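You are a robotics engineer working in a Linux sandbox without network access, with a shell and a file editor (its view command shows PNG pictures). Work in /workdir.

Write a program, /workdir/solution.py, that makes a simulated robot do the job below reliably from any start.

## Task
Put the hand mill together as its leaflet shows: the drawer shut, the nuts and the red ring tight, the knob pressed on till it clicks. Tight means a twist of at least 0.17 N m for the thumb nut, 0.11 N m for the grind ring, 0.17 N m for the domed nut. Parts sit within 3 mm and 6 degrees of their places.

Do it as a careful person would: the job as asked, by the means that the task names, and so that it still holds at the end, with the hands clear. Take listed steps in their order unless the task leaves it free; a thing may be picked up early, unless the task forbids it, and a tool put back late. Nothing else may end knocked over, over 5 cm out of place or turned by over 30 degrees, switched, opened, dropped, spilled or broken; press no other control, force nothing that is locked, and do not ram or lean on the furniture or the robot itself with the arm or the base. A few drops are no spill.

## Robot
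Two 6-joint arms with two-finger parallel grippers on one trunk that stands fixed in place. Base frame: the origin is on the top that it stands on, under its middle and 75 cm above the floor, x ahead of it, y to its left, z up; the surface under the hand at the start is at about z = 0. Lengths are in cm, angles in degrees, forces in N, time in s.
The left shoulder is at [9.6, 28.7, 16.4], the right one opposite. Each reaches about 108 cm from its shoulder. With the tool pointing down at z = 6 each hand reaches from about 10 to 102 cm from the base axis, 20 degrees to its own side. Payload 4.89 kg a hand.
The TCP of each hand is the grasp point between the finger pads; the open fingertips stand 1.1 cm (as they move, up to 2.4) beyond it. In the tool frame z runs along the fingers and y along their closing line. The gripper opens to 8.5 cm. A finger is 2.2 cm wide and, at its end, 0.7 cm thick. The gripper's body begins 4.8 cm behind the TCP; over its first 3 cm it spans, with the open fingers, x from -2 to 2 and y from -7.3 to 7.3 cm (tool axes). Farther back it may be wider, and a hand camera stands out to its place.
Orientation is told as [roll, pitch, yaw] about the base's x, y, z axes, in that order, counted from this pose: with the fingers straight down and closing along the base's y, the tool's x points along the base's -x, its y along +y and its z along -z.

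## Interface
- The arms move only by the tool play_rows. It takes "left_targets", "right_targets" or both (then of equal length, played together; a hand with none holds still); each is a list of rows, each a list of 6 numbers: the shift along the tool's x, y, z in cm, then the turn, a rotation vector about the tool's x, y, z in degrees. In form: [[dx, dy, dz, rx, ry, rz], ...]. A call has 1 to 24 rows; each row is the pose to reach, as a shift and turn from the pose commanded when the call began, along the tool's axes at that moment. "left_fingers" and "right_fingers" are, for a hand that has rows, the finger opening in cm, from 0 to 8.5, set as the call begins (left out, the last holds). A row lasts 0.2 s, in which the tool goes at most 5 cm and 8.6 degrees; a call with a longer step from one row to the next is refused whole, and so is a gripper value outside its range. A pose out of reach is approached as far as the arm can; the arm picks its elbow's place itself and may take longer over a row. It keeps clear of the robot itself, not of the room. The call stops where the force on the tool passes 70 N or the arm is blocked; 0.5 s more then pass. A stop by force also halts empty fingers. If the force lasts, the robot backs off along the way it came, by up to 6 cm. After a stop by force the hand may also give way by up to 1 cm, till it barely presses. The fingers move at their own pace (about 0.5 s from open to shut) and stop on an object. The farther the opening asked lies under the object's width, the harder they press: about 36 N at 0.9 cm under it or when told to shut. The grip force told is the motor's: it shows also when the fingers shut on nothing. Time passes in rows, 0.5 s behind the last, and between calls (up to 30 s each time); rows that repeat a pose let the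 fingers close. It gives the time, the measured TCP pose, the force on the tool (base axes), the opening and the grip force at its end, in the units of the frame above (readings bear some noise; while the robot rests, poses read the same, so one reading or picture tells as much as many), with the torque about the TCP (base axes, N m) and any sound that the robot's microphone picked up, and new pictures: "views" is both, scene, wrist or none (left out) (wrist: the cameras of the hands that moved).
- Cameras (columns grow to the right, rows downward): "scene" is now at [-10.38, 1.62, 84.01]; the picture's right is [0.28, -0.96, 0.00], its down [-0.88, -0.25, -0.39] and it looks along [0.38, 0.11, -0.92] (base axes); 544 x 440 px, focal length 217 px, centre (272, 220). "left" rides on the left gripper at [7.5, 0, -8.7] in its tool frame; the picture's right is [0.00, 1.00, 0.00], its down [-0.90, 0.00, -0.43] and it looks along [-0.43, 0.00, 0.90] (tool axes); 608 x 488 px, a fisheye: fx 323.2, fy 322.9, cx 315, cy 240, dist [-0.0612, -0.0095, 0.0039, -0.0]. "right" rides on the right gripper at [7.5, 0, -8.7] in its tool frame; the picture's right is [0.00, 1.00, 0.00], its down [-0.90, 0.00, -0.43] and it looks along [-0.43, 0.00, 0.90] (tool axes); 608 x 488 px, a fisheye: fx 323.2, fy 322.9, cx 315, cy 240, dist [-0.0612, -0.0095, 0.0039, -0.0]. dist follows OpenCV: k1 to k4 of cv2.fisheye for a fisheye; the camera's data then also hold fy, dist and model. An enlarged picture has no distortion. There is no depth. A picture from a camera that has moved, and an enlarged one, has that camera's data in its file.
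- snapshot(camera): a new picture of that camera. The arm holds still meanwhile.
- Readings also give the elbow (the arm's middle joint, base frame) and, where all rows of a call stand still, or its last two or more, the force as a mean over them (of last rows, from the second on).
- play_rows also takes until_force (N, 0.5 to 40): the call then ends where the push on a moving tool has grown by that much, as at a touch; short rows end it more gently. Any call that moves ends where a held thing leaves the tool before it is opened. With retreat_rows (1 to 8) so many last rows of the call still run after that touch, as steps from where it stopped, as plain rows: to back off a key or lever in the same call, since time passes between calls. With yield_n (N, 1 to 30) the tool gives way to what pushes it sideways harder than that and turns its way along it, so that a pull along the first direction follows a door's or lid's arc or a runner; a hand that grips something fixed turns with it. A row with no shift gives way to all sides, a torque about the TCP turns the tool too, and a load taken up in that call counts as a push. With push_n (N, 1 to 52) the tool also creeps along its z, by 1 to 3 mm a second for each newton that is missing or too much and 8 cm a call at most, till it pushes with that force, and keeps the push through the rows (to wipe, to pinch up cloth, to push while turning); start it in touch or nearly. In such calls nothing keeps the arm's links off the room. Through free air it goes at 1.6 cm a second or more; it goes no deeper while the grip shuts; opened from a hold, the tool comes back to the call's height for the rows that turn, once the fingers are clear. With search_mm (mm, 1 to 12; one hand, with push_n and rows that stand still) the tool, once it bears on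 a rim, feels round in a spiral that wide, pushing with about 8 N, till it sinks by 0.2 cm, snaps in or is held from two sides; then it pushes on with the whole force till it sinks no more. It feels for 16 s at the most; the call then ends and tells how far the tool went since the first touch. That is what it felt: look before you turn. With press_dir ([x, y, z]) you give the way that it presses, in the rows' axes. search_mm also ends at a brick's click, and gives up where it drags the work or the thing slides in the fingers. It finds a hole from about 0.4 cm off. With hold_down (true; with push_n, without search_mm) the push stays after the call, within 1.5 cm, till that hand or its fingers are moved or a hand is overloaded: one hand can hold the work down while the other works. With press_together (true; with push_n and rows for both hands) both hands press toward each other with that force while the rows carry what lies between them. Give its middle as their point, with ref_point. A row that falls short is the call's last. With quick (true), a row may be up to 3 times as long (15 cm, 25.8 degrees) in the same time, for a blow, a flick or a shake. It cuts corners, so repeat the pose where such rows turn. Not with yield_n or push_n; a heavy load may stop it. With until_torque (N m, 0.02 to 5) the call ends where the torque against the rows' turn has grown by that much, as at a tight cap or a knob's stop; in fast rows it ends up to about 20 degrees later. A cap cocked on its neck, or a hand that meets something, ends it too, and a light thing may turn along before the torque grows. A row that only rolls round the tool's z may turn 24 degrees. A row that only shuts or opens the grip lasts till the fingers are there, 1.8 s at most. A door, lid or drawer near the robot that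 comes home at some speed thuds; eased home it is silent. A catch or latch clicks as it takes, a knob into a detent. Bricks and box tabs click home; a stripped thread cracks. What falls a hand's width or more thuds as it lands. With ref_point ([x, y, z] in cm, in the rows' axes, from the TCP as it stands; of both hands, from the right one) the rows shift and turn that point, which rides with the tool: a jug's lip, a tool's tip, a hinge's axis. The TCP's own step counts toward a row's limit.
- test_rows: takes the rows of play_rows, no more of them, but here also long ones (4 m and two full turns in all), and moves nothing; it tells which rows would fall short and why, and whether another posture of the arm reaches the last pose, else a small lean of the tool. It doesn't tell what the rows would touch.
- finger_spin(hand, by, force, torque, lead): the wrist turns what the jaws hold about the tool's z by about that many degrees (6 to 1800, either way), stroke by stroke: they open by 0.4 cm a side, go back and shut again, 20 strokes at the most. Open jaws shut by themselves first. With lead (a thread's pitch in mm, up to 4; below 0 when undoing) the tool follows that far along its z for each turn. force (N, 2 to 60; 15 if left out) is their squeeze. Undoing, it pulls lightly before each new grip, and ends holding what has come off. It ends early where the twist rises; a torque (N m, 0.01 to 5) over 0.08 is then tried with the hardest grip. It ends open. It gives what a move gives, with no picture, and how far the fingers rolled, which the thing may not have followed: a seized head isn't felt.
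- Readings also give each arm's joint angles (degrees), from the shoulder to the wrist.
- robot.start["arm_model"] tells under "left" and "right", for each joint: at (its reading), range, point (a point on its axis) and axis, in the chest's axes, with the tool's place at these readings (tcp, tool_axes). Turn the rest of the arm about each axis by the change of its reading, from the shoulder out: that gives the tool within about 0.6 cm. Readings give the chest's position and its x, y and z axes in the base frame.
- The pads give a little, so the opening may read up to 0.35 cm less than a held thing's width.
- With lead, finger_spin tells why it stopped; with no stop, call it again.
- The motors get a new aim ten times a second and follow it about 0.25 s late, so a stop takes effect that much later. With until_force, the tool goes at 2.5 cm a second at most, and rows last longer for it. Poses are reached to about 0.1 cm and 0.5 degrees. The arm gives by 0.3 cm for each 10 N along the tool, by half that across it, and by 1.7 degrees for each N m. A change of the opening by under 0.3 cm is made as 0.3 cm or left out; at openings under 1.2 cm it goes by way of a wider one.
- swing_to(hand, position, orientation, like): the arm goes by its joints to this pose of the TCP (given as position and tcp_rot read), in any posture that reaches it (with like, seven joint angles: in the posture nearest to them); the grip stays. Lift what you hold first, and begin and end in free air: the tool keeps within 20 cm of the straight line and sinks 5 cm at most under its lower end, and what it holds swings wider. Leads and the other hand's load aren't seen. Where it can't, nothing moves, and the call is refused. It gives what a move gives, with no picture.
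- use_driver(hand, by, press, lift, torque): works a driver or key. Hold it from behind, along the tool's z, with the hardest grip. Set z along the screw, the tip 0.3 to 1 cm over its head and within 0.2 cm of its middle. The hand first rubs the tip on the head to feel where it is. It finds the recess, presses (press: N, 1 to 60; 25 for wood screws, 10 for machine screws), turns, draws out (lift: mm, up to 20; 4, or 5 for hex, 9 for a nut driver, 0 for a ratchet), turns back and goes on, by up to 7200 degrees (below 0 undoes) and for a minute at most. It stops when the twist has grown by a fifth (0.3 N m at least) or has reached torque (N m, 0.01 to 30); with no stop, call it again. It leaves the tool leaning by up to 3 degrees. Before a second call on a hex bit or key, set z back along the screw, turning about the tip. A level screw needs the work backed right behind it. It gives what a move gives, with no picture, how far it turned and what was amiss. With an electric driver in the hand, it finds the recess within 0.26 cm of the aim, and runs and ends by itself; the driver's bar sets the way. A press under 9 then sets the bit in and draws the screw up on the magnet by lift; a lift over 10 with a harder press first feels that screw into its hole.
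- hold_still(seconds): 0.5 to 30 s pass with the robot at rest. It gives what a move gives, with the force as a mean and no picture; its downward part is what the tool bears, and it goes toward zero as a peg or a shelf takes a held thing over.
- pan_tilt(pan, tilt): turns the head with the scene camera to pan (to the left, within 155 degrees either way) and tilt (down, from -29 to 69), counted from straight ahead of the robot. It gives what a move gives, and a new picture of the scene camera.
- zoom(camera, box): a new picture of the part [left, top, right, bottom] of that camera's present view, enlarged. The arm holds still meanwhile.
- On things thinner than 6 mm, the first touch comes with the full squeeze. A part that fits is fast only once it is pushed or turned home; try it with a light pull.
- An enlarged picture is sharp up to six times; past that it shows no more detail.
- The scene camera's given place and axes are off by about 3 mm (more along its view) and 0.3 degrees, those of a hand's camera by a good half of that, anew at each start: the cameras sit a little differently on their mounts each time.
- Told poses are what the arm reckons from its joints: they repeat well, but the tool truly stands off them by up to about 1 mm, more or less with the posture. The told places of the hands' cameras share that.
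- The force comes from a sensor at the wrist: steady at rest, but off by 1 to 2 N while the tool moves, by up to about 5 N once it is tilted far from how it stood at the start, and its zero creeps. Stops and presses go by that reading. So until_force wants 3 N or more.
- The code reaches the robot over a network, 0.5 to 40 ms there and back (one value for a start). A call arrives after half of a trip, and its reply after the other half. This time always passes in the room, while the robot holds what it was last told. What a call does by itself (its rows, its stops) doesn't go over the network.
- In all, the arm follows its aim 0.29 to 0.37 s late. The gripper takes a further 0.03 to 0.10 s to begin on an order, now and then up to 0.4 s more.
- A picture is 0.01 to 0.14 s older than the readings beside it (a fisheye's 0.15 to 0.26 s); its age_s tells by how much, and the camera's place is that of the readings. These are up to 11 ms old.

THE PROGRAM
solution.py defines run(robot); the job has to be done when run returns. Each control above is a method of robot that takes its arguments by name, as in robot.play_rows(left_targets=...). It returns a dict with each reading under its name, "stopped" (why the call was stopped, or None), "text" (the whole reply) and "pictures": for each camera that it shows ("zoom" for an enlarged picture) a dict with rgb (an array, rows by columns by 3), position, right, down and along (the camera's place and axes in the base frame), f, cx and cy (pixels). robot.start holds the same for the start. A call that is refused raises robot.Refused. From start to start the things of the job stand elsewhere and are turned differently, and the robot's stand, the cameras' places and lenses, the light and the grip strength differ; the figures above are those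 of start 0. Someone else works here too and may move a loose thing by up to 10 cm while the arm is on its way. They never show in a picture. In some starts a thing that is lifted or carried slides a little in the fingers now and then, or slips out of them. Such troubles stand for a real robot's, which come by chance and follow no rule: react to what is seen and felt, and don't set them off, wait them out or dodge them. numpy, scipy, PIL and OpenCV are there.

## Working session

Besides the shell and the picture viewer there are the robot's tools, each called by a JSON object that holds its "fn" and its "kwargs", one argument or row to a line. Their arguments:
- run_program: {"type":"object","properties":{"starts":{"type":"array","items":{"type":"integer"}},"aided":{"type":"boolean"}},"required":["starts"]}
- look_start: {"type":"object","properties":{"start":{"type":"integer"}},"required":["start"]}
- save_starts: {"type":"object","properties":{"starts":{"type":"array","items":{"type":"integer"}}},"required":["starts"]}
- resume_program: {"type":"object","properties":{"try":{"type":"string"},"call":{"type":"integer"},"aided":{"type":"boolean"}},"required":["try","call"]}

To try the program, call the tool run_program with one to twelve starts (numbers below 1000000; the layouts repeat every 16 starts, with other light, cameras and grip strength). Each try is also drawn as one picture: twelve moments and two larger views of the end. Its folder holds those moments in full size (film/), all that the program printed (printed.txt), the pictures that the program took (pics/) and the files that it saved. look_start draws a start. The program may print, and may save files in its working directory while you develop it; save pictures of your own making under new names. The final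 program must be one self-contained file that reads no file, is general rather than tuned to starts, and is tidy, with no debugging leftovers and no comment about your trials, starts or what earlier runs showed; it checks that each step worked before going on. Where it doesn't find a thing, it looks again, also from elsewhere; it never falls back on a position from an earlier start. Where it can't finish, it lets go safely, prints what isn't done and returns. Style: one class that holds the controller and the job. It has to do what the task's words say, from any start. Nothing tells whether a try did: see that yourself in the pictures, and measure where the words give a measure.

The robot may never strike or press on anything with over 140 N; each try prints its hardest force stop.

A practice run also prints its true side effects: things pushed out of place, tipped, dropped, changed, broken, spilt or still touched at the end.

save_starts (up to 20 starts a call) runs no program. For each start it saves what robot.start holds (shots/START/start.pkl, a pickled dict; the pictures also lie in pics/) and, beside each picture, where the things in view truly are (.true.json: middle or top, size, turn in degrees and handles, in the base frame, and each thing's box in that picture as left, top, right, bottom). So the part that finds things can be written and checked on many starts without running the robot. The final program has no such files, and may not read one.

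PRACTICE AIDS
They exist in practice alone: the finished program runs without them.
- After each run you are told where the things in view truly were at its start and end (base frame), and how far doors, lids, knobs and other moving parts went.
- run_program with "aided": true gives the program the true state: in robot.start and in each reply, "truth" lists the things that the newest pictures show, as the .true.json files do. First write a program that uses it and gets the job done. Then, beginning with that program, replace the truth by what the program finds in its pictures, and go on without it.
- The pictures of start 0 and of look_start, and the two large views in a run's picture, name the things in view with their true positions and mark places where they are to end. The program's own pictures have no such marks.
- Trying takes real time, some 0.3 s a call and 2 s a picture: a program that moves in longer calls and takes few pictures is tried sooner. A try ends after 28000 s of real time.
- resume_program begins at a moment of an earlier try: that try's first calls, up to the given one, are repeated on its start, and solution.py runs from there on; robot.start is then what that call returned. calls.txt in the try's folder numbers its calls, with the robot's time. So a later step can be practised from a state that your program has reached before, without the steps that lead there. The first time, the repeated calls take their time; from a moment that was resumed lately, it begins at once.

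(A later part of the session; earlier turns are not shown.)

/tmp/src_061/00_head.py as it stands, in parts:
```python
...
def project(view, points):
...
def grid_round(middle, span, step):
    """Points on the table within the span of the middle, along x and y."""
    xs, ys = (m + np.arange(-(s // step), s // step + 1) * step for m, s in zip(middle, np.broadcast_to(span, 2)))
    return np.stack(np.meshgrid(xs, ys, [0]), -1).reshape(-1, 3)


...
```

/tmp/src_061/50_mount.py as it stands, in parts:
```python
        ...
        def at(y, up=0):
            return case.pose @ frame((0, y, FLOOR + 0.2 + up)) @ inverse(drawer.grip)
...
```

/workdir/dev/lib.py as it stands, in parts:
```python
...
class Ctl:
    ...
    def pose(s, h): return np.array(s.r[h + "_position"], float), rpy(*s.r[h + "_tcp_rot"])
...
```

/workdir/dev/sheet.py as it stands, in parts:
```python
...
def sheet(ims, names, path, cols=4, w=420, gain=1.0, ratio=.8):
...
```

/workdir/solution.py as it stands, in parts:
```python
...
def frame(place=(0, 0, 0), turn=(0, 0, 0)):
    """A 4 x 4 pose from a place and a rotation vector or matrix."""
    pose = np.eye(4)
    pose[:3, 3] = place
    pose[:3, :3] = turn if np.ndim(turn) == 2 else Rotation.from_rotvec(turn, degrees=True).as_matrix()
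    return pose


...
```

```bash
cd /workdir; grep -h "lowered\|pushed\|drawer in" runs/059_start144/log.txt | cut -c1-220 | head -20; sed -n 1,120p src/20_fit.py
```

```text
#133 386s/570 STEP 3 put the drawer in
#147 431s/595 drawer in [18.99, 13.94, 6.02] [-0.2, 0.1, 0.4] F [-0.2, -0.3, -2.1] T [0.09, -0.04, 0.0] o 0.4 33.2 stopped in row 8 (left hand): the force on the tool changed by as much as was asked; the commanded pose n
#148 432s/595 drawer in [19.03, 13.96, 5.97] [-0.2, 0.2, 0.4] F [-0.6, 0.4, -1.1] T [-0.03, -0.07, 0.0] o 0.4 32.9 stopped in row 2 (left hand): the force on the tool changed by as much as was asked; the commanded pose n
#149 436s/598 drawer in [24.0, 13.97, 6.11] [-0.2, 0.2, 0.4] F [-0.7, 0.3, -1.6] T [-0.01, -0.1, -0.01] o 0.4 33.2
#158 451s/608 pushed [23.4, 9.62, 4.57] [0.0, -19.7, 0.4] F [-4.4, 0.6, -0.9] T [-0.07, -0.06, -0.02] o 0.0 26.6
#177 481s/631 lowered spindle 0.01 [32.31, 9.71, 15.96] [-0.1, 0.0, 45.3] F [0.3, 0.2, 0.2] T [-0.04, 0.0, 0.01] o 0.99 36.9
#200 526s/658 lowered cone -0.52 [32.88, 9.65, 9.35] [-0.1, 30.0, 0.6] F [-1.4, -1.0, 0.2] T [0.14, -0.21, -0.07] o 2.75 37.3
#222 574s/695 lowered burr -0.00 [32.86, 9.68, 9.74] [-0.1, 30.1, 0.2] F [-1.1, 0.0, 0.1] T [0.02, -0.14, 0.01] o 4.2 37.0
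#244 620s/726 lowered hopper 0.06 [32.24, 9.62, 11.43] [0.0, 29.8, -90.2] F [1.0, -0.1, -0.3] T [-0.01, 0.11, 0.08] o 7.77 36.6
#266 664s/758 lowered bridge 0.11 [32.26, 9.71, 14.5] [0.0, -0.1, 90.1] F [-0.1, -0.2, -0.6] T [0.01, -0.03, -0.01] o 2.4 37.2
#286 697s/780 lowered first nut 0.36 [32.36, 4.38, 16.37] [-0.1, 0.0, 29.8] F [-0.1, -0.2, -0.7] T [-0.11, 0.08, 0.0] o 2.2 36.3
#288 699s/782 lowered first nut 0.00 [32.34, 4.33, 16.01] [-0.2, 0.1, 30.3] F [0.4, -3.4, 0.3] T [-0.21, -0.08, 0.0] o 2.2 36.9
#353 854s/898 lowered second nut 0.32 [32.22, 14.78, 16.33] [-0.1, -0.1, -45.0] F [0.1, -1.1, -1.3] T [0.07, -0.11, 0.0] o 2.2 37.4
#355 857s/900 lowered second nut -0.01 [32.13, 14.85, 16.0] [0.1, -0.2, -45.1] F [2.3, 1.2, -0.5] T [0.01, -0.06, -0.01] o 2.2 36.9
#420 1000s/1021 lowered ring 2.68 [32.04, 9.64, 18.51] [-0.1, 0.2, -29.5] F [-0.4, 0.2, -1.7] T [-0.03, -0.08, 0.0] o 3.37 37.2
#422 1004s/1027 lowered ring 0.33 [32.03, 9.69, 16.16] [0.3, -0.2, -29.5] F [0.9, 0.3, -0.2] T [0.15, -0.05, -0.02] o 3.37 37.0
#424 1007s/1030 lowered ring -0.04 [32.08, 9.76, 15.79] [0.3, -0.1, -29.8] F [2.1, 3.7, -0.3] T [0.14, -0.1, -0.01] o 3.37 36.8
#469 1108s/1115 lowered spring -0.01 [32.3, 9.84, 16.75] [-0.1, 0.1, 44.4] F [0.3, 0.1, 0.2] T [-0.03, 0.03, 0.0] o 1.52 37.0
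#491 1147s/1141 lowered collar -0.03 [32.12, 9.66, 18.04] [-0.1, 0.0, -45.3] F [-0.4, -0.3, 0.2] T [0.04, -0.08, 0.01] o 2.2 36.6
#558 1309s/1250 lowered crank -0.01 [33.9, 7.98, 19.07] [0.0, 0.2, 134.4] F [0.2, 0.0, 0.7] T [-0.01, 0.02, -0.01] o 1.21 36.7
    # ---------------------------------------------------------------- pictures
    def view_of(self, camera, shot):
        axes = Rotation.from_matrix(np.column_stack([shot["right"], shot["down"], shot["along"]])).as_matrix()
        told = frame(shot["position"], axes)
        view = Record(camera=camera, rgb=shot["rgb"], told=told, pose=told @ self.mount[camera], dist=shot.get("dist"),
                      f=np.array([shot["f"], shot.get("fy", shot["f"])]), centre=np.array([shot["cx"], shot["cy"]]),
                      layers={}, tool=told @ inverse(HAND_CAMERA))
        balls = np.vstack([self.body("left"), self.body("right"), BASES, MAST[:4]])
        rays = balls[:, :3] - told[:3, 3]
        lengths = np.linalg.norm(rays, axis=1)
        corners = sight(view, np.multiply(shot["rgb"].shape[1::-1], [[0], [0.5], [1]]))
        spans = np.degrees(np.arcsin(np.minimum((balls[:, 3] + 0.3) / lengths, 1)))
        field = angle(corners, corners[1]).max() + 5
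        view.balls = balls[(lengths > balls[:, 3] + 2.2) & (angle(rays, corners[1]) < field + spans)]
        view.held = {thing.name: (thing.form, self.tool(hand) @ thing.grip, 0.15)
                     for hand, thing in self.load.items() if thing}
        view.grey = self.table_colour(view)
        return view

    def table_colour(self, view):
        """The table's grey as this camera gives it, taken anew from each picture that shows much of the table."""
        points = grid_round((30, 8), (20, 34), 1.5)
        points = points[self.in_sight(view, points, [])]
        if len(points) > 350:
            colours = sample(view.rgb, project(view, points)[None])[0] + 1.0
            tints = np.diff(np.log(colours))
            alike = (np.abs(tints - tints[::10, None]) < 0.08).all(-1)
            self.grey[view.camera] = np.median(colours[alike[alike.sum(1).argmax()]], 0)
        return self.grey[view.camera]

    def picture(self, camera, points=None):
        """A new picture: the whole view, or enlarged round these points."""
        if points is None:
            return self.view_of(camera, self.call("snapshot", camera=camera)["pictures"][camera])
        lens = self.lens[camera]
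        if camera in HANDS:
            lens.pose = self.tool(camera) @ HAND_CAMERA @ self.mount[camera]
        pixels, size = project(lens, points), np.array(lens.rgb.shape[1::-1])
        half = np.clip(np.ptp(pixels, axis=0).max() * 0.55 + 12, 45, 210)
        middle = np.clip((pixels.min(0) + pixels.max(0)) / 2, half, size - half)
        box = [int(edge) for edge in (*(middle - half), *(middle + half))]
        return self.view_of(camera, self.call("zoom", camera=camera, box=box)["pictures"]["zoom"])

    def screens(self, *without):
        """The things that may hide others, as posed shapes."""
        return [(thing.form, thing.pose, 0.2 if name == "leaflet" else -0.12) for name, thing in self.things.items()
                if name not in without and thing.grip is None]

    @staticmethod
    def layer(view, level):
        """The picture halved level times and smoothed, with the table's grey as its unit."""
        if level not in view.layers:
            image = view.rgb.astype(np.float32)
            for _ in range(level):
                image = cv2.resize(image, None, fx=0.5, fy=0.5, interpolation=cv2.INTER_AREA)
            view.layers[level] = cv2.GaussianBlur(image, (0, 0), 0.8) / view.grey.astype(np.float32)
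        return view.layers[level]

    @staticmethod
    def unscreened(eye, points, balls, screens):
        """Which points have none of these balls and posed shapes between them and the eye."""
        middle = points.mean(0)
        size = np.linalg.norm(points - middle, axis=1).max()
        seen = ~behind(balls[covers(balls, middle[None], eye, size + 0.1)[0]], points, eye, 0.1)
        for form, pose, margin in screens:
            near = seen & behind(np.append(carry(pose, form.middle), form.size)[None], points, eye, max(margin, 0))
            if near.any():
                seen[near] = ~hidden(form, pose, points[near], eye, margin)
        return seen

    def in_sight(self, view, points, screens):
        """Which points the picture shows."""
        eye, pixels = view.pose[:3, 3], project(view, points)
        seen = ((pixels > 2) & (pixels < np.array(view.rgb.shape[1::-1]) - 2)).all(-1)
        seen &= unit(points - eye) @ view.pose[:3, 2] > 0.6
        if seen.any():
            seen[seen] = self.unscreened(eye, points[seen], view.balls, screens)
        return seen

    # ---------------------------------------------------------------- fitting shapes to edges
    def outline(self, form, pose, view, screens=()):
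        """Points of the shape's edges that the view shows, and the step along the edge at each."""
        rows = form.edges
        toward = carry(inverse(pose), view.pose[:3, 3]) - rows[:, :3]
        one, two = dot(toward, rows[:, 6:9]) > 0, dot(toward, rows[:, 9:12]) > 0
        rows = rows[(one != two) | (one & (rows[:, 12] > 0))]
        points = carry(pose, rows[:, :3])
        own = [(form, pose, -0.015)] * (len(form.solids) > 1)
        loads = [held for held in view.held.values() if held[0] is not form]
        seen = self.in_sight(view, points, [*own, *screens, *loads])
        return points[seen], rows[seen, 3:6] @ pose[:3, :3].T

    def edge_equations(self, form, pose, view, reach, screens, pivot):
        """For each edge point: how a shift and a turn of the shape move it across the edge in the picture,
        how far off the picture's edge lies (both in cm), how clear that edge is, and the length it stands for."""
        points, steps = self.outline(form, pose, view, screens)
        if len(points) < 4:
            return np.zeros((0, 6)), np.zeros(0), np.zeros(0), np.zeros(0)
        pixels = project(view, points)
        moves = np.stack([project(view, points + 0.01 * axis) - pixels for axis in (X, Y, Z)], -1) / 0.01
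        along = np.einsum("nij,nj->ni", moves, steps)
        across = unit(along[:, ::-1] * [1, -1])
        slopes = np.einsum("ni,nij->nj", across, moves)
        scale = np.linalg.norm(slopes, axis=1) + 1e-6
        level = int(np.clip(np.log2(reach * np.median(scale) / 4), 0, 3))
        span = max(reach * np.median(scale) / 2 ** level, 2.0)
        offsets = np.arange(-np.ceil(span) - 2, np.ceil(span) + 2.1, 0.5)
        lines = pixels[:, None] / 2 ** level + offsets[:, None] * across[:, None]
        side = 1.5 * across[:, None, ::-1] * [1, -1]
        values = sum(sample(self.layer(view, level), lines + k * side) for k in (-1, 0, 1)) / 3
        strength = np.linalg.norm(values[:, 3:] - values[:, :-3], axis=-1)
        before, here, after = strength[:, :-2], strength[:, 1:-1], strength[:, 2:]
        places = offsets[1:-4] + 0.75 + 0.25 * (after - before) / np.maximum(2 * here - before - after, 1e-6)
        contrast = here / (values[:, 2:-3].mean(-1) + 0.3)
        clear = (here >= before) * (here > after) * contrast ** 2 / (contrast ** 2 + 0.08 ** 2)
        merit = clear * np.sqrt(contrast) * np.exp(-np.minimum(places / span, 9) ** 2)
        best = np.arange(len(points)), merit.argmax(1)
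        slopes /= scale[:, None]
        return (np.hstack([slopes, np.radians(np.cross(points - pivot, slopes))]),
                np.clip(places[best], -99, 99) * 2 ** level / scale, clear[best], np.linalg.norm(along, axis=1) / scale)
```

```bash
cd /workdir; grep -n "^def project" -A22 src/00_head.py; grep -n "^def sample" -A8 src/00_head.py; grep -n "^def grid_round" -A8 src/00_head.py; grep -n "def look(" -A42 src/20_fit.py
```

```text
97:def project(view, points):
98-    q = (points - view.pose[:3, 3]) @ view.pose[:3, :3]
99-    if view.dist is None:
100-        gain = 1 / np.maximum(q[..., 2], 1e-3)
101-    else:
102-        r = np.hypot(q[..., 0], q[..., 1]) + 1e-9
103-        t = np.arctan2(r, q[..., 2])
104-        gain = t * np.polyval([*view.dist[::-1], 1], np.minimum(t, 1.3) ** 2) / r
105-    return view.centre + view.f * q[..., :2] * gain[..., None]
106-
107-
108-def sight(view, pixels):
109-    """Unit rays through these pixels."""
110-    xy = (np.asarray(pixels, float) - view.centre) / view.f
111-    r = np.linalg.norm(xy, axis=-1, keepdims=True) + 1e-9
112-    t = np.arctan(r)
113-    for _ in range(0 if view.dist is None else 8):
114-        t = r / np.polyval([*view.dist[::-1], 1], np.minimum(t, 1.3) ** 2)
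115-    return np.concatenate([xy / r * np.sin(t), np.cos(t)], -1) @ view.pose[:3, :3].T
116-
117-
118-def at_height(view, pixels, z):
119-    rays, eye = sight(view, pixels), view.pose[:3, 3]
123:def sample(image, pixels):
124-    pixels = np.asarray(pixels - 0.5, np.float32)
125-    return cv2.remap(image, pixels[..., 0], pixels[..., 1], cv2.INTER_LINEAR, borderMode=cv2.BORDER_REPLICATE)
126-
127-
128-def grid_round(middle, span, step):
129-    """Points on the table within the span of the middle, along x and y."""
130-    xs, ys = (m + np.arange(-(s // step), s // step + 1) * step for m, s in zip(middle, np.broadcast_to(span, 2)))
131-    return np.stack(np.meshgrid(xs, ys, [0]), -1).reshape(-1, 3)
128:def grid_round(middle, span, step):
129-    """Points on the table within the span of the middle, along x and y."""
130-    xs, ys = (m + np.arange(-(s // step), s // step + 1) * step for m, s in zip(middle, np.broadcast_to(span, 2)))
131-    return np.stack(np.meshgrid(xs, ys, [0]), -1).reshape(-1, 3)
132-
133-
134-def ramp(value, low, high):
135-    return np.clip((value - low) / (high - low), 0, 1)
136-
179:    def look(self, points, near, without=(), others=(), hands=HANDS):
180-        """An enlarged picture of the points by one of the hands, or None if neither gets there."""
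181-        while hands and (found := self.vantage(points, near, without, others, hands)):
182-            hand, pose = found
183-            self.park(OTHER[hand])
184-            if self.travel(hand, pose, needed=False):
185-                if self.opening(hand) < 8:
186-                    self.set_fingers(hand, 8.5)
187-                return self.picture(hand, points)
188-            hands = set(hands) - {hand}
189-        return None
190-
191-    def calibrate(self, hand):
192-        """Finds how the hand's camera sits on its mount, and the case's pose, from views all round the case."""
193-        case, views = self.things["case"], []
194-        self.park(OTHER[hand])
195-        for yaw, lean in ((-140, -18), (-70, 5), (0, -25), (70, 0), (140, -18)):
196-            for far, less, turn in itertools.product((24, 31, 38), (1, 0.4, -0.3), (0, 20, -20)):
197-                pose = looking_at(carry(case.pose, DECK * Z), far, yaw + turn + 10 * self.whim(), lean * less)
198-                room = self.room(hand, joints_for(hand, [pose]), 8.5, self.obstacles(), None, self.body(OTHER[hand]))[0]
199-                if room > 1.5 and self.travel(hand, pose, 8.5, needed=False):
200-                    views.append(self.picture(hand, carry(case.pose, case.form.corners)))
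201-                    break
202-        if len(views) < 3:
203-            raise RuntimeError(f"the {hand} hand does not get round the case")
204-        views = self.fit_case(views, 0.25)
205-        self.mount[hand] = inverse(views[0].told) @ views[0].pose
206-
207-    def fit_case(self, views, mount_give):
208-        """Corrects the case's pose, however it is turned, from several close views. Returns the views, their
209-        camera moved on its mount as far as the give allows."""
210-        case, give, screens = self.things["case"], (1, 1, 0.03, 0.05, 0.05, 3), self.screens("case", *self.fitted())
211-        poses, fits = [case.pose @ frame(turn=yaw * Z) for yaw in range(-44, 45, 4)], []
212-        rough, = self.likeliest(case.form, poses, views, screens, 0.2, grid_round((0, 0), 3, 0.3))
213-        for quarter in (0, 90 * np.sign(turn_of(case.pose @ inverse(rough))[2] + 0.1)):
214-            copies, pose = [Record(**vars(view)) for view in views], rough @ frame(turn=quarter * Z)
215-            for reaches in ((1.2, 0.9, 0.7, 0.6, 0.5), (0.5, 0.4, 0.3, 0.2, 0.15, 0.1, 0.08, 0.06)):
216-                pose, share = self.fit(case.form, flat(pose), copies, give, reaches, screens, mount_give=mount_give)
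217-            fits.append((self.agreement(case.form, pose, copies, screens, 0)[0], share, pose, copies))
218-        self.say("quarters", np.array([one[:2] for one in fits]).T.flatten())
219-        _, share, pose, views = max(fits, key=lambda one: one[0])
220-        self.trace("calibrated", case, views, pose, share)
221-        if share < 0.42:
```

```bash
cd /workdir; cat > dev/hull.py <<'E'
import sys,glob,json,cv2,numpy as np
sys.path.insert(0,'/workdir'); sys.path.insert(0,'/workdir/dev')
from solution import *
from sheet import sheet
def load(run,n):
    f=glob.glob(f'/workdir/runs/{run}/pics/{n:03d}_*.png')[0]; s=json.load(open(f[:-4]+'.json'))
    return Record(rgb=cv2.imread(f)[:,:,::-1].copy(),pose=frame(s['position'],np.column_stack([s['right'],s['down'],s['along']])),dist=s.get('dist'),f=np.array([s['f'],s.get('fy',s['f'])]),centre=np.array([s['cx'],s['cy']]),layers={})
if __name__=='__main__':
    ims=[]
    for n in (307,310,316,473,475,428):
        v=load('061_start2008',n)
        g=cv2.GaussianBlur(np.log(v.rgb.mean(-1,dtype=np.float32)+8),(0,0),1.2)
        e=np.abs(cv2.GaussianBlur(g,(0,0),2.0)-g)
        scale=v.f[0]/np.linalg.norm(v.pose[:3,3]-(40,-40,0))
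        print(n,v.rgb.shape,scale,np.median(e),v.pose[:3,3])
        m=(e>7*np.median(e)).astype(np.uint8)
        k=int(3*scale)|1
        c=cv2.morphologyEx(m,cv2.MORPH_CLOSE,cv2.getStructuringElement(cv2.MORPH_ELLIPSE,(k,k)))
        im=np.clip(v.rgb*1.5,0,255).astype(np.uint8); im[c>0,2]=200; im[m>0]=(0,255,0); ims.append(im)
    sheet(ims,list('abcdef'),'/workdir/pics/a.png',cols=3,w=480,ratio=1)
E
python dev/hull.py
```

```text
307 (608, 608, 3) 8.96779530028135 0.006505966 [ 31.94 -21.27  34.67]
310 (608, 608, 3) 7.8919413900142255 0.008903027 [ 53.77 -33.82  34.64]
316 (608, 608, 3) 6.659000624040679 0.0042586327 [54.2  -7.83 30.53]
473 (608, 608, 3) 9.573990484243534 0.0076417923 [ 23.57 -33.13  30.58]
475 (608, 608, 3) 10.407859323282414 0.0070118904 [ 46.55 -19.81  30.6 ]
428 (608, 608, 3) 9.550657823656422 0.00656271 [ 35.59 -27.54  39.3 ]
```

View /workdir/pics/a.png

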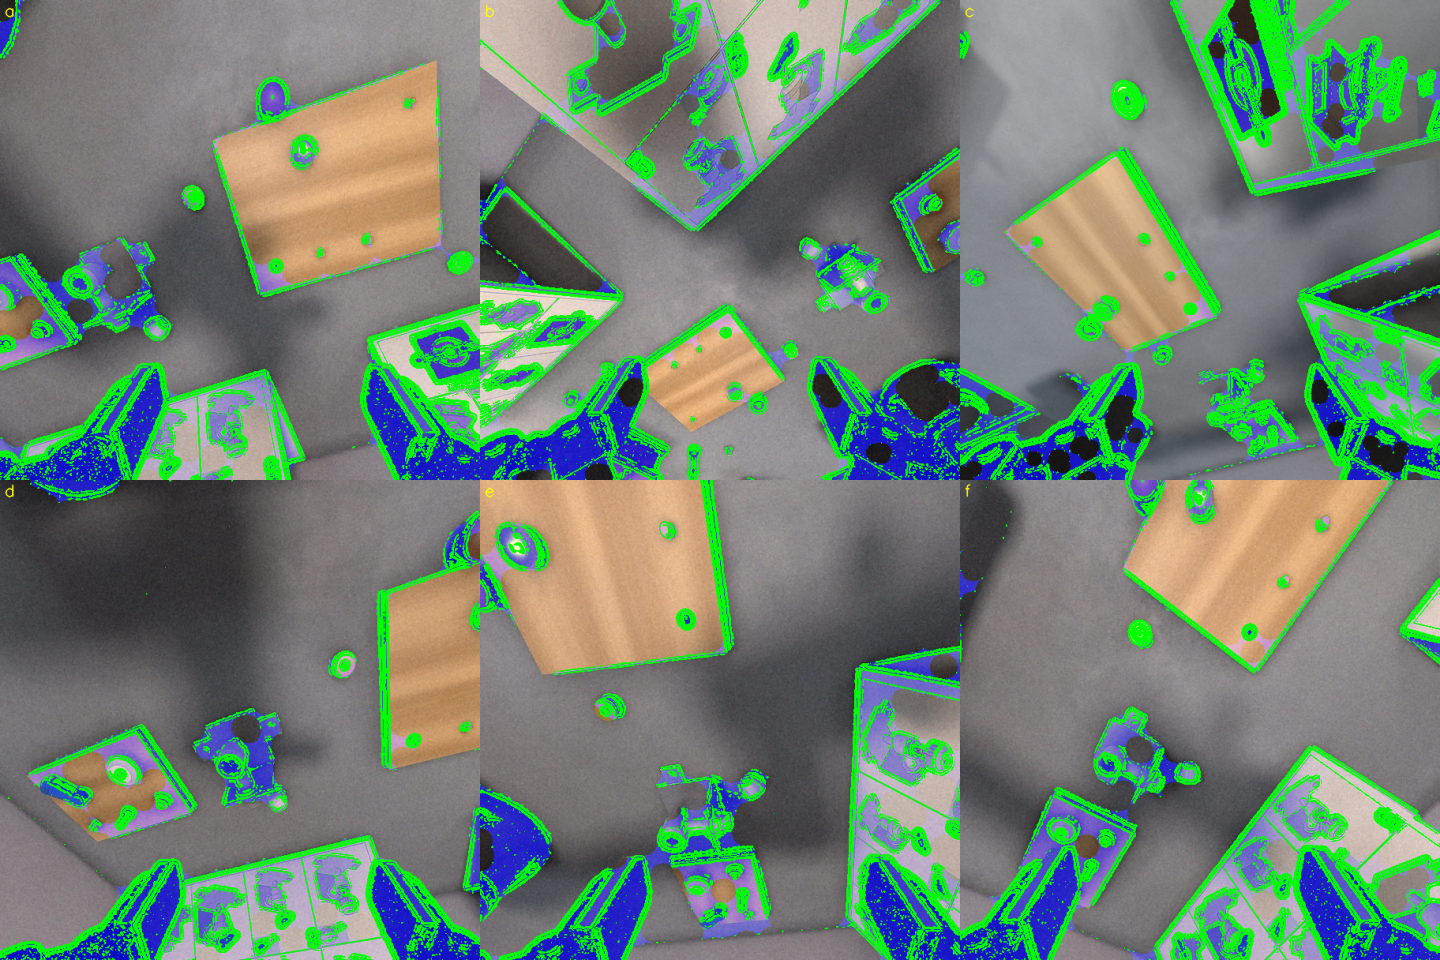

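```bash
cd /workdir; cat dev/paper.py | cut -c1-260; sed -n 138,178p src/20_fit.py; cat dev/off.py | head -20 | cut -c1-220
```

```text
"""the whole job on the kinematic mock, with perception replaced by the truth and many random disturbances"""
exec(open('/workdir/dev/off.py').read())
from mock import Mock
class Paper(Dev):
    world=None; rate=0.3; doom=None
    def trace(s,*a,**k): pass
    def keep(s,*a,**k): pass
    def judge(s,*a): pass
    def brief(s,*a): pass
    def skip(s,n,what):
        if n<2: return True
        s.say("STEP",n,what); s.step=n; s.save(f"{s.tag}_{n}")
    def save(s,tag):
        pickle.dump(({k:v for k,v in s.__dict__.items() if k not in('robot','lens')},{k:v for k,v in vars(s.robot).items() if k in('now','pose','width')}),open(f'/tmp/paper/{tag}.pkl','wb'))
    def picture(s,camera,points=None):
        P=s.tool(camera)@HAND_CAMERA if camera in HANDS else s.lens[camera].pose
        return Record(camera=camera,pose=P,told=P,tool=P@inverse(HAND_CAMERA))
    def fit(s,form,pose,*a,**k): return pose,0.9
    def likeliest(s,form,poses,*a,**k): return [poses[len(poses)//2]]
    def check_hold(s,hand): pass
    def fit_case(s,views,g): return views
    def overview(s,*a):
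        for h in HANDS: s.park(h)
    def candidates(s,name,*a,**k): return [s.world[name]] if name in s.world else [s.things.get('case').pose]
    def tumbled(s,*a): return []
    def search_seat(s,*a): pass
    def search_table(s):
        for n in CLARITY:
            if n not in s.things: s.find(n,[s.world[n]])
    def recognise(s,name,views,guess): return Record(pose=tidied(kind_of(name),s.world[name]),credit=1,lead=1)
    def agreement(s,form,pose,*a): return [-gap(pose,s.things['case'].pose@DRAWER_SHUT@frame(-s.out*Y))[0]]
    def drawer_gap(s,hand):
        o=Dev.drawer_gap(s,hand); s.out=0; return o
    def let_go(s,hand,play=.7):
        t=s.load[hand]; s.robot.width[hand]=0; Dev.let_go(s,hand,play)
        if t.name!='case' and t.name not in s.fallen: s.world[t.name]=s.rested(t.kind,t.pose)
        s.fallen.discard(t.name)
    def rested(s,kind,P):
        if P[2,3]>5.3 and tilt_of(P)<5: return P
        tilt=min((t for t in tilts_of(kind) if kind not in BANDS or kind=='spindle' or abs(t[0]) in(0,180,*sides_of(kind))),key=lambda t:np.linalg.norm(frame(turn=t)[2,:3]-P[2,:3]) if kind not in BANDS else abs(t[0]-tilt_of(P))+25*(t[0]%180>0)*(abs(t[0]-tilt_o
        c=carry(P,SHAPES[kind].middle); yaw=yaw_of(tidied(kind,P)) if kind!='spindle' else np.degrees(np.arctan2(P[1,2],P[0,2]))+90
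        return resting(kind,tilt,yaw,(*c[:2],float(s.support(c,'board'))))
    def spot(s,name,near,radius,tilts):
        kind=kind_of(name); B=s.things['board']
        cloud=np.vstack([carry(s.world.get(n,t.pose) if not t.fitted else t.pose,t.form.cloud[::3]) for n,t in s.things.items() if n not in(name,'board') and t.grip is None]+[MAST[0,:3]+6*heading(np.arange(0,360,15))]+[BASES[k,:3]+9*heading(np.arange(0,360,15)
        tree=cKDTree(cloud[cloud[:,2]<8,:2])
        for _ in range(200):
            c=near+s.dice.uniform(.2,1)*radius*heading(s.dice.uniform(0,360)); h=float(s.support(c,'board'))
            P=resting(kind,tilts[s.dice.integers(len(tilts))],s.dice.uniform(0,360),(*c[:2],h)); C=carry(P,SHAPES[kind].cloud[::3])
            if tree.query(C[:,:2])[0].min()>s.gapmin and (s.support(C,'board',0 if h else .5)==h).all() and C[:,0].min()>5 and C[:,1].min()>B.pose[1,3]-21 and C[:,0].max()<58: return P
    def lower(s,hand,goal):
        s.glide(hand,goal@inverse(s.load[hand].grip),1.0); return 0.0
    def take(s,thing,plan):
        n=thing.name
        if n!='case' and n not in s.moved and not(n=='spindle' and tilt_of(thing.pose)<5) and s.dice.random()<s.rate:
            s.moved.add(n); P=s.spot(n,thing.pose[:3,3],10,[(0,0,0)] if n!='spindle' else tilts_of(n))
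            if P is not None:
                s.park(OTHER[plan.hand]); s.travel(plan.hand,shifted(plan.take,6.5*Z),plan.opening)
                s.say("MOVED",n,show(P)); s.world[n]=P; s.forget(thing); raise RuntimeError("(moved)")
        s.robot.width[plan.hand]=0; s.planned=plan.grip.width
        Dev.take(s,thing,plan)
        if n!='case' and n not in s.dropped and s.dice.random()<s.rate*.6: s.dropped.add(n); s.doom=s.dice.integers(2,20)
    planned=None
    def set_fingers(s,hand,opening):
        if opening==0 and s.planned: s.robot.width[hand],s.planned=s.planned,None
        Dev.set_fingers(s,hand,opening)
    def play(s,hand,poses,fingers=None,**o):
        if s.doom and s.load[hand] and len(poses)>5:
            k,s.doom=min(s.doom,len(poses)-3),None; t=s.load[hand]
            Dev.play(s,hand,poses[:k],fingers)
            tilts=[x for x in tilts_of(t.kind) if t.kind not in BANDS or t.kind=='spindle' or x[0] in(0,180,*sides_of(t.kind))]
            P=s.spot(t.name,s.tool(hand)[:3,3],9,tilts)
            if P is None: return Dev.play(s,hand,poses[k:],fingers,**o)
            s.say("DROP",t.name,show(P)); s.world[t.name]=P; s.fallen.add(t.name); s.robot.width[hand]=0
            return "(dropped)"
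        return Dev.play(s,hand,poses,fingers,**o)
    def screw(s,hand,thing,start,span):
        w=BANDS[thing.kind][1]; first=hand_pose(thing.pose[:3,3]+(.5+fingertip(w))*Z,start)
        s.travel(hand,shifted(first,2.5*Z),w+.8); s.glide(hand,first,.8); s.roll(hand,span,23); s.roll(hand,-span,23)
        thing.pose[2,3]=PLACES[thing.name][1]; s.back_out(hand)
    def square_spindle(s):
        s.robot.width={h:.7 for h in HANDS}
        try: Dev.square_spindle(s)
        finally: s.robot.width={h:0 for h in HANDS}
    def sits(s,name,least):
        ok=s.look(carry(s.things[name].pose,s.things[name].form.corners),22+s.things[name].form.size,[name]); return bool(ok)
    def nudge(s,hand,by,*a,**k):
        if s.load[hand] and s.load[hand].name=='knob': s.heard='click'
        return Dev.nudge(s,hand,by,*a,**k)
def job(seed):
    m=Mock(globals(),seed); b=Paper(m); b.tag=seed; b.dice=np.random.default_rng(seed); b.seed(seed); b.out=4.9; b.gapmin=b.dice.choice([.3,1,2])
    T=json.load(open(f"/workdir/dev/truth/{seed%16}.json"))
    b.world={n:b.rested(t.kind,t.pose) if n!='spindle' else t.pose for n,t in b.things.items() if n in CLARITY}; b.moved,b.dropped,b.fallen=set(),set(),set()
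    for n in CLARITY:
        if n not in b.world: b.world[n]=b.spot(n,np.array([35,0,0]),20,[(0,0,0)])
        b.things[n]=new_thing(n,b.world[n])
    c=b.things['case']; c.pose=frame(b.dice.normal(0,.4,3)*[1,1,0])@c.pose@frame(turn=b.dice.normal(0,4)*Z)
    b.fence(); t=time.process_time()
    out,sys.stdout=sys.stdout,open(f'/tmp/paper/{seed}.txt','w')
    try:
        for h in HANDS: b.park(h)
        b.build()
    except Exception: traceback.print_exc(file=sys.stdout)
    sys.stdout.close(); sys.stdout=out
    L=[l.strip()[14:70] if l.startswith('try') else l.strip()[:90] for l in open(f'/tmp/paper/{seed}.txt') if (l.startswith(('trying','Stopped','   MOCK')) or 'Error' in l) and '(moved)' not in l and '(dropped)' not in l]
    print(seed,seed%16,f'{time.process_time()-t:.0f}s',len(b.moved),len(b.dropped),'step',b.step,[f'{len(list(g))}x {k}' for k,g in itertools.groupby(L)][:8],flush=True)
def revive_paper(seed,step):
    m=Mock(globals(),seed); b=Paper(m); d,r=pickle.load(open(f'/tmp/paper/{seed}_{step}.pkl','rb')); b.__dict__.update(d); vars(m).update(r); b.now=m.reply(); b.save=lambda tag:None
    for t in b.things.values(): t.form=SHAPES[t.kind]
    return b
if __name__=='__main__' and sys.argv[1:2] and sys.argv[1].isdigit():
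    os.makedirs('/tmp/paper',exist_ok=True)
    for seed in range(*map(int,sys.argv[1:])): job(seed)
            step = np.zeros(12)
            for width in (1.0, 0.5, 0.3):
                near = 1 / (1 + ((gaps - slopes @ step) / (width * reach)) ** 2) ** 2
                weights = clear * near * np.sqrt(lengths) / (0.5 * reach) ** 2
                step = np.linalg.solve((slopes.T * weights) @ slopes + np.eye(12), slopes.T @ (weights * gaps) - total)
            share = (clear * lengths) @ (np.abs(gaps - slopes @ step) < 0.6 * reach) / lengths.sum()
            total += step
            move, slip = basis @ step[:6], mount @ step[6:]
            pose = shifted(turned(pose, move[3:], pivot), move[:3])
            for view in views:
                view.pose = view.pose @ frame(slip[:3], slip[3:])
        return pose, share

    # ---------------------------------------------------------------- close looks
    def vantage(self, points, near, without=(), others=(), hands=HANDS):
        """A hand and a pose from which its camera sees the points well, and not as the other views do; or None."""
        target, obstacles = (points.min(0) + points.max(0)) / 2, self.obstacles()
        options, points = [], thinned(points, 30)[0]
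        for hand in hands:
            poses, costs = [], []
            for yaw, lean, more in itertools.product(range(0, 360, 20), (0, -14, 14, -28), (0, 5, 11, 19)):
                poses.append(looking_at(target, near + more, yaw, lean))
                way = target - carry(poses[-1], HAND_CAMERA[:3, 3])
                alike = sum(max(42 - angle(way, target - view.pose[:3, 3]), 0) / 10 for view in others)
                costs.append(more / 12 + abs(lean) / 40 + 0.3 * self.is_parked(hand) + crossing(hand, target) + alike)
            joints = joints_for(hand, poses)
            costs += np.abs(joints - self.joints(hand)).max(1) / 250 + strain(joints) + self.whim(len(poses))
            options += [(cost, hand, pose, row) for cost, pose, row in zip(costs, poses, joints) if np.isfinite(cost)]
        best, lowest = None, np.inf
        for cost, hand, pose, joints in sorted(options, key=lambda option: option[0]):
            if cost >= lowest:
                break
            other = self.parked[OTHER[hand]].balls
            if self.room(hand, joints[None], 8.5, obstacles, None, other)[0] > 1.5:
                balls = np.vstack([arm_at(hand, joints)[1], other, BASES, MAST[:4]])
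                eye = carry(pose, HAND_CAMERA[:3, 3])
                cost += 5 * (1 - self.unscreened(eye, points, balls, self.screens(*without)).mean())
                if cost < lowest:
                    best, lowest = (hand, pose), cost
        return best

"""offline access to the program's code"""
import glob,sys; sys.path.insert(0,'/workdir/dev')
exec("".join(open(f).read() for f in sorted(glob.glob('/workdir/src/[0-8]*.py')))+open('/workdir/dev/tail.py').read())
from sheet import sheet
def blank(cls=None):
    b=object.__new__(cls or Dev); b.things={}; b.load=dict.fromkeys(HANDS); b.walls=np.zeros((0,3)); b.mount={c:np.eye(4) for c in (*HANDS,'scene')}; b.now={"time_s":0}; b.failures=0; b.random=np.random.default_rng(0); r
b=blank()
def drawn(view,items,gain=1.25,r=18):
    im=(255*np.clip(view.rgb/255*gain,0,1)**.8).astype(np.uint8)
    for form,pose in items:
        for u,v in project(view,b.outline(form,pose,view)[0])-.5: cv2.circle(im,(int(u*16),int(v*16)),r,(0,255,0),-1,cv2.LINE_AA,4)
    return im
```

```bash
cd /workdir; cat > /tmp/h2.py <<'E'
import sys; sys.path.insert(0,'/workdir/dev')
from hull import *
def mask(v,cm=4.5,thr=6,grow=0.4):
    g=np.log(v.rgb.mean(-1,dtype=np.float32)+8)
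    e=np.abs(cv2.GaussianBlur(g,(0,0),1.2)-cv2.GaussianBlur(g,(0,0),2.3))
    scale=v.f[0]/np.linalg.norm(v.pose[:3,3]-(40,-40,0))
    m=(e>thr*np.median(e)).astype(np.uint8)
    m=cv2.morphologyEx(m,cv2.MORPH_OPEN,np.ones((1,1)))
    near=cv2.distanceTransform(1-m,cv2.DIST_L2,3)<(cm/2+grow)*scale
    return (cv2.distanceTransform(near.astype(np.uint8),cv2.DIST_L2,3)>cm/2*scale).astype(np.uint8)
ims=[]
sets=[(307,310,316),(428,430,433),(473,475,478),(520,522,525),(307,310,316,428,430,433,473,475,478)]
for S in sets:
    space=np.vstack([grid_round((42.7,-39.5),14,0.5)+z*Z for z in np.arange(0.5,13,0.5)]); seen=np.zeros(len(space)); free=np.zeros(len(space))
    for n in S:
        v=load('061_start2008',n); m=mask(v); p=project(v,space); ok=((p>0)&(p<608)).all(1); u=np.clip(p,0,607).astype(int)
        seen+=ok; free+=ok&(m[u[:,1],u[:,0]]==0)
    occ=space[(seen>=2)&(free<=(len(S)>5))]
    H=np.zeros((57,57)); 
    np.maximum.at(H,(np.round((56.7-occ[:,0])*2).astype(int),np.round((-25.5-occ[:,1])*2).astype(int)),occ[:,2])
    im=cv2.applyColorMap((H/13*255).astype(np.uint8),cv2.COLORMAP_TURBO)[:,:,::-1]; im=cv2.resize(im,(456,456),interpolation=cv2.INTER_NEAREST).copy(); cv2.circle(im,(228,228),22,(255,255,255),1); ims.append(im)
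sheet(ims,[str(s[:3]) for s in sets],'/workdir/pics/a.png',cols=3,w=456,ratio=1)
E
python /tmp/h2.py
```

```text
(no output)
```

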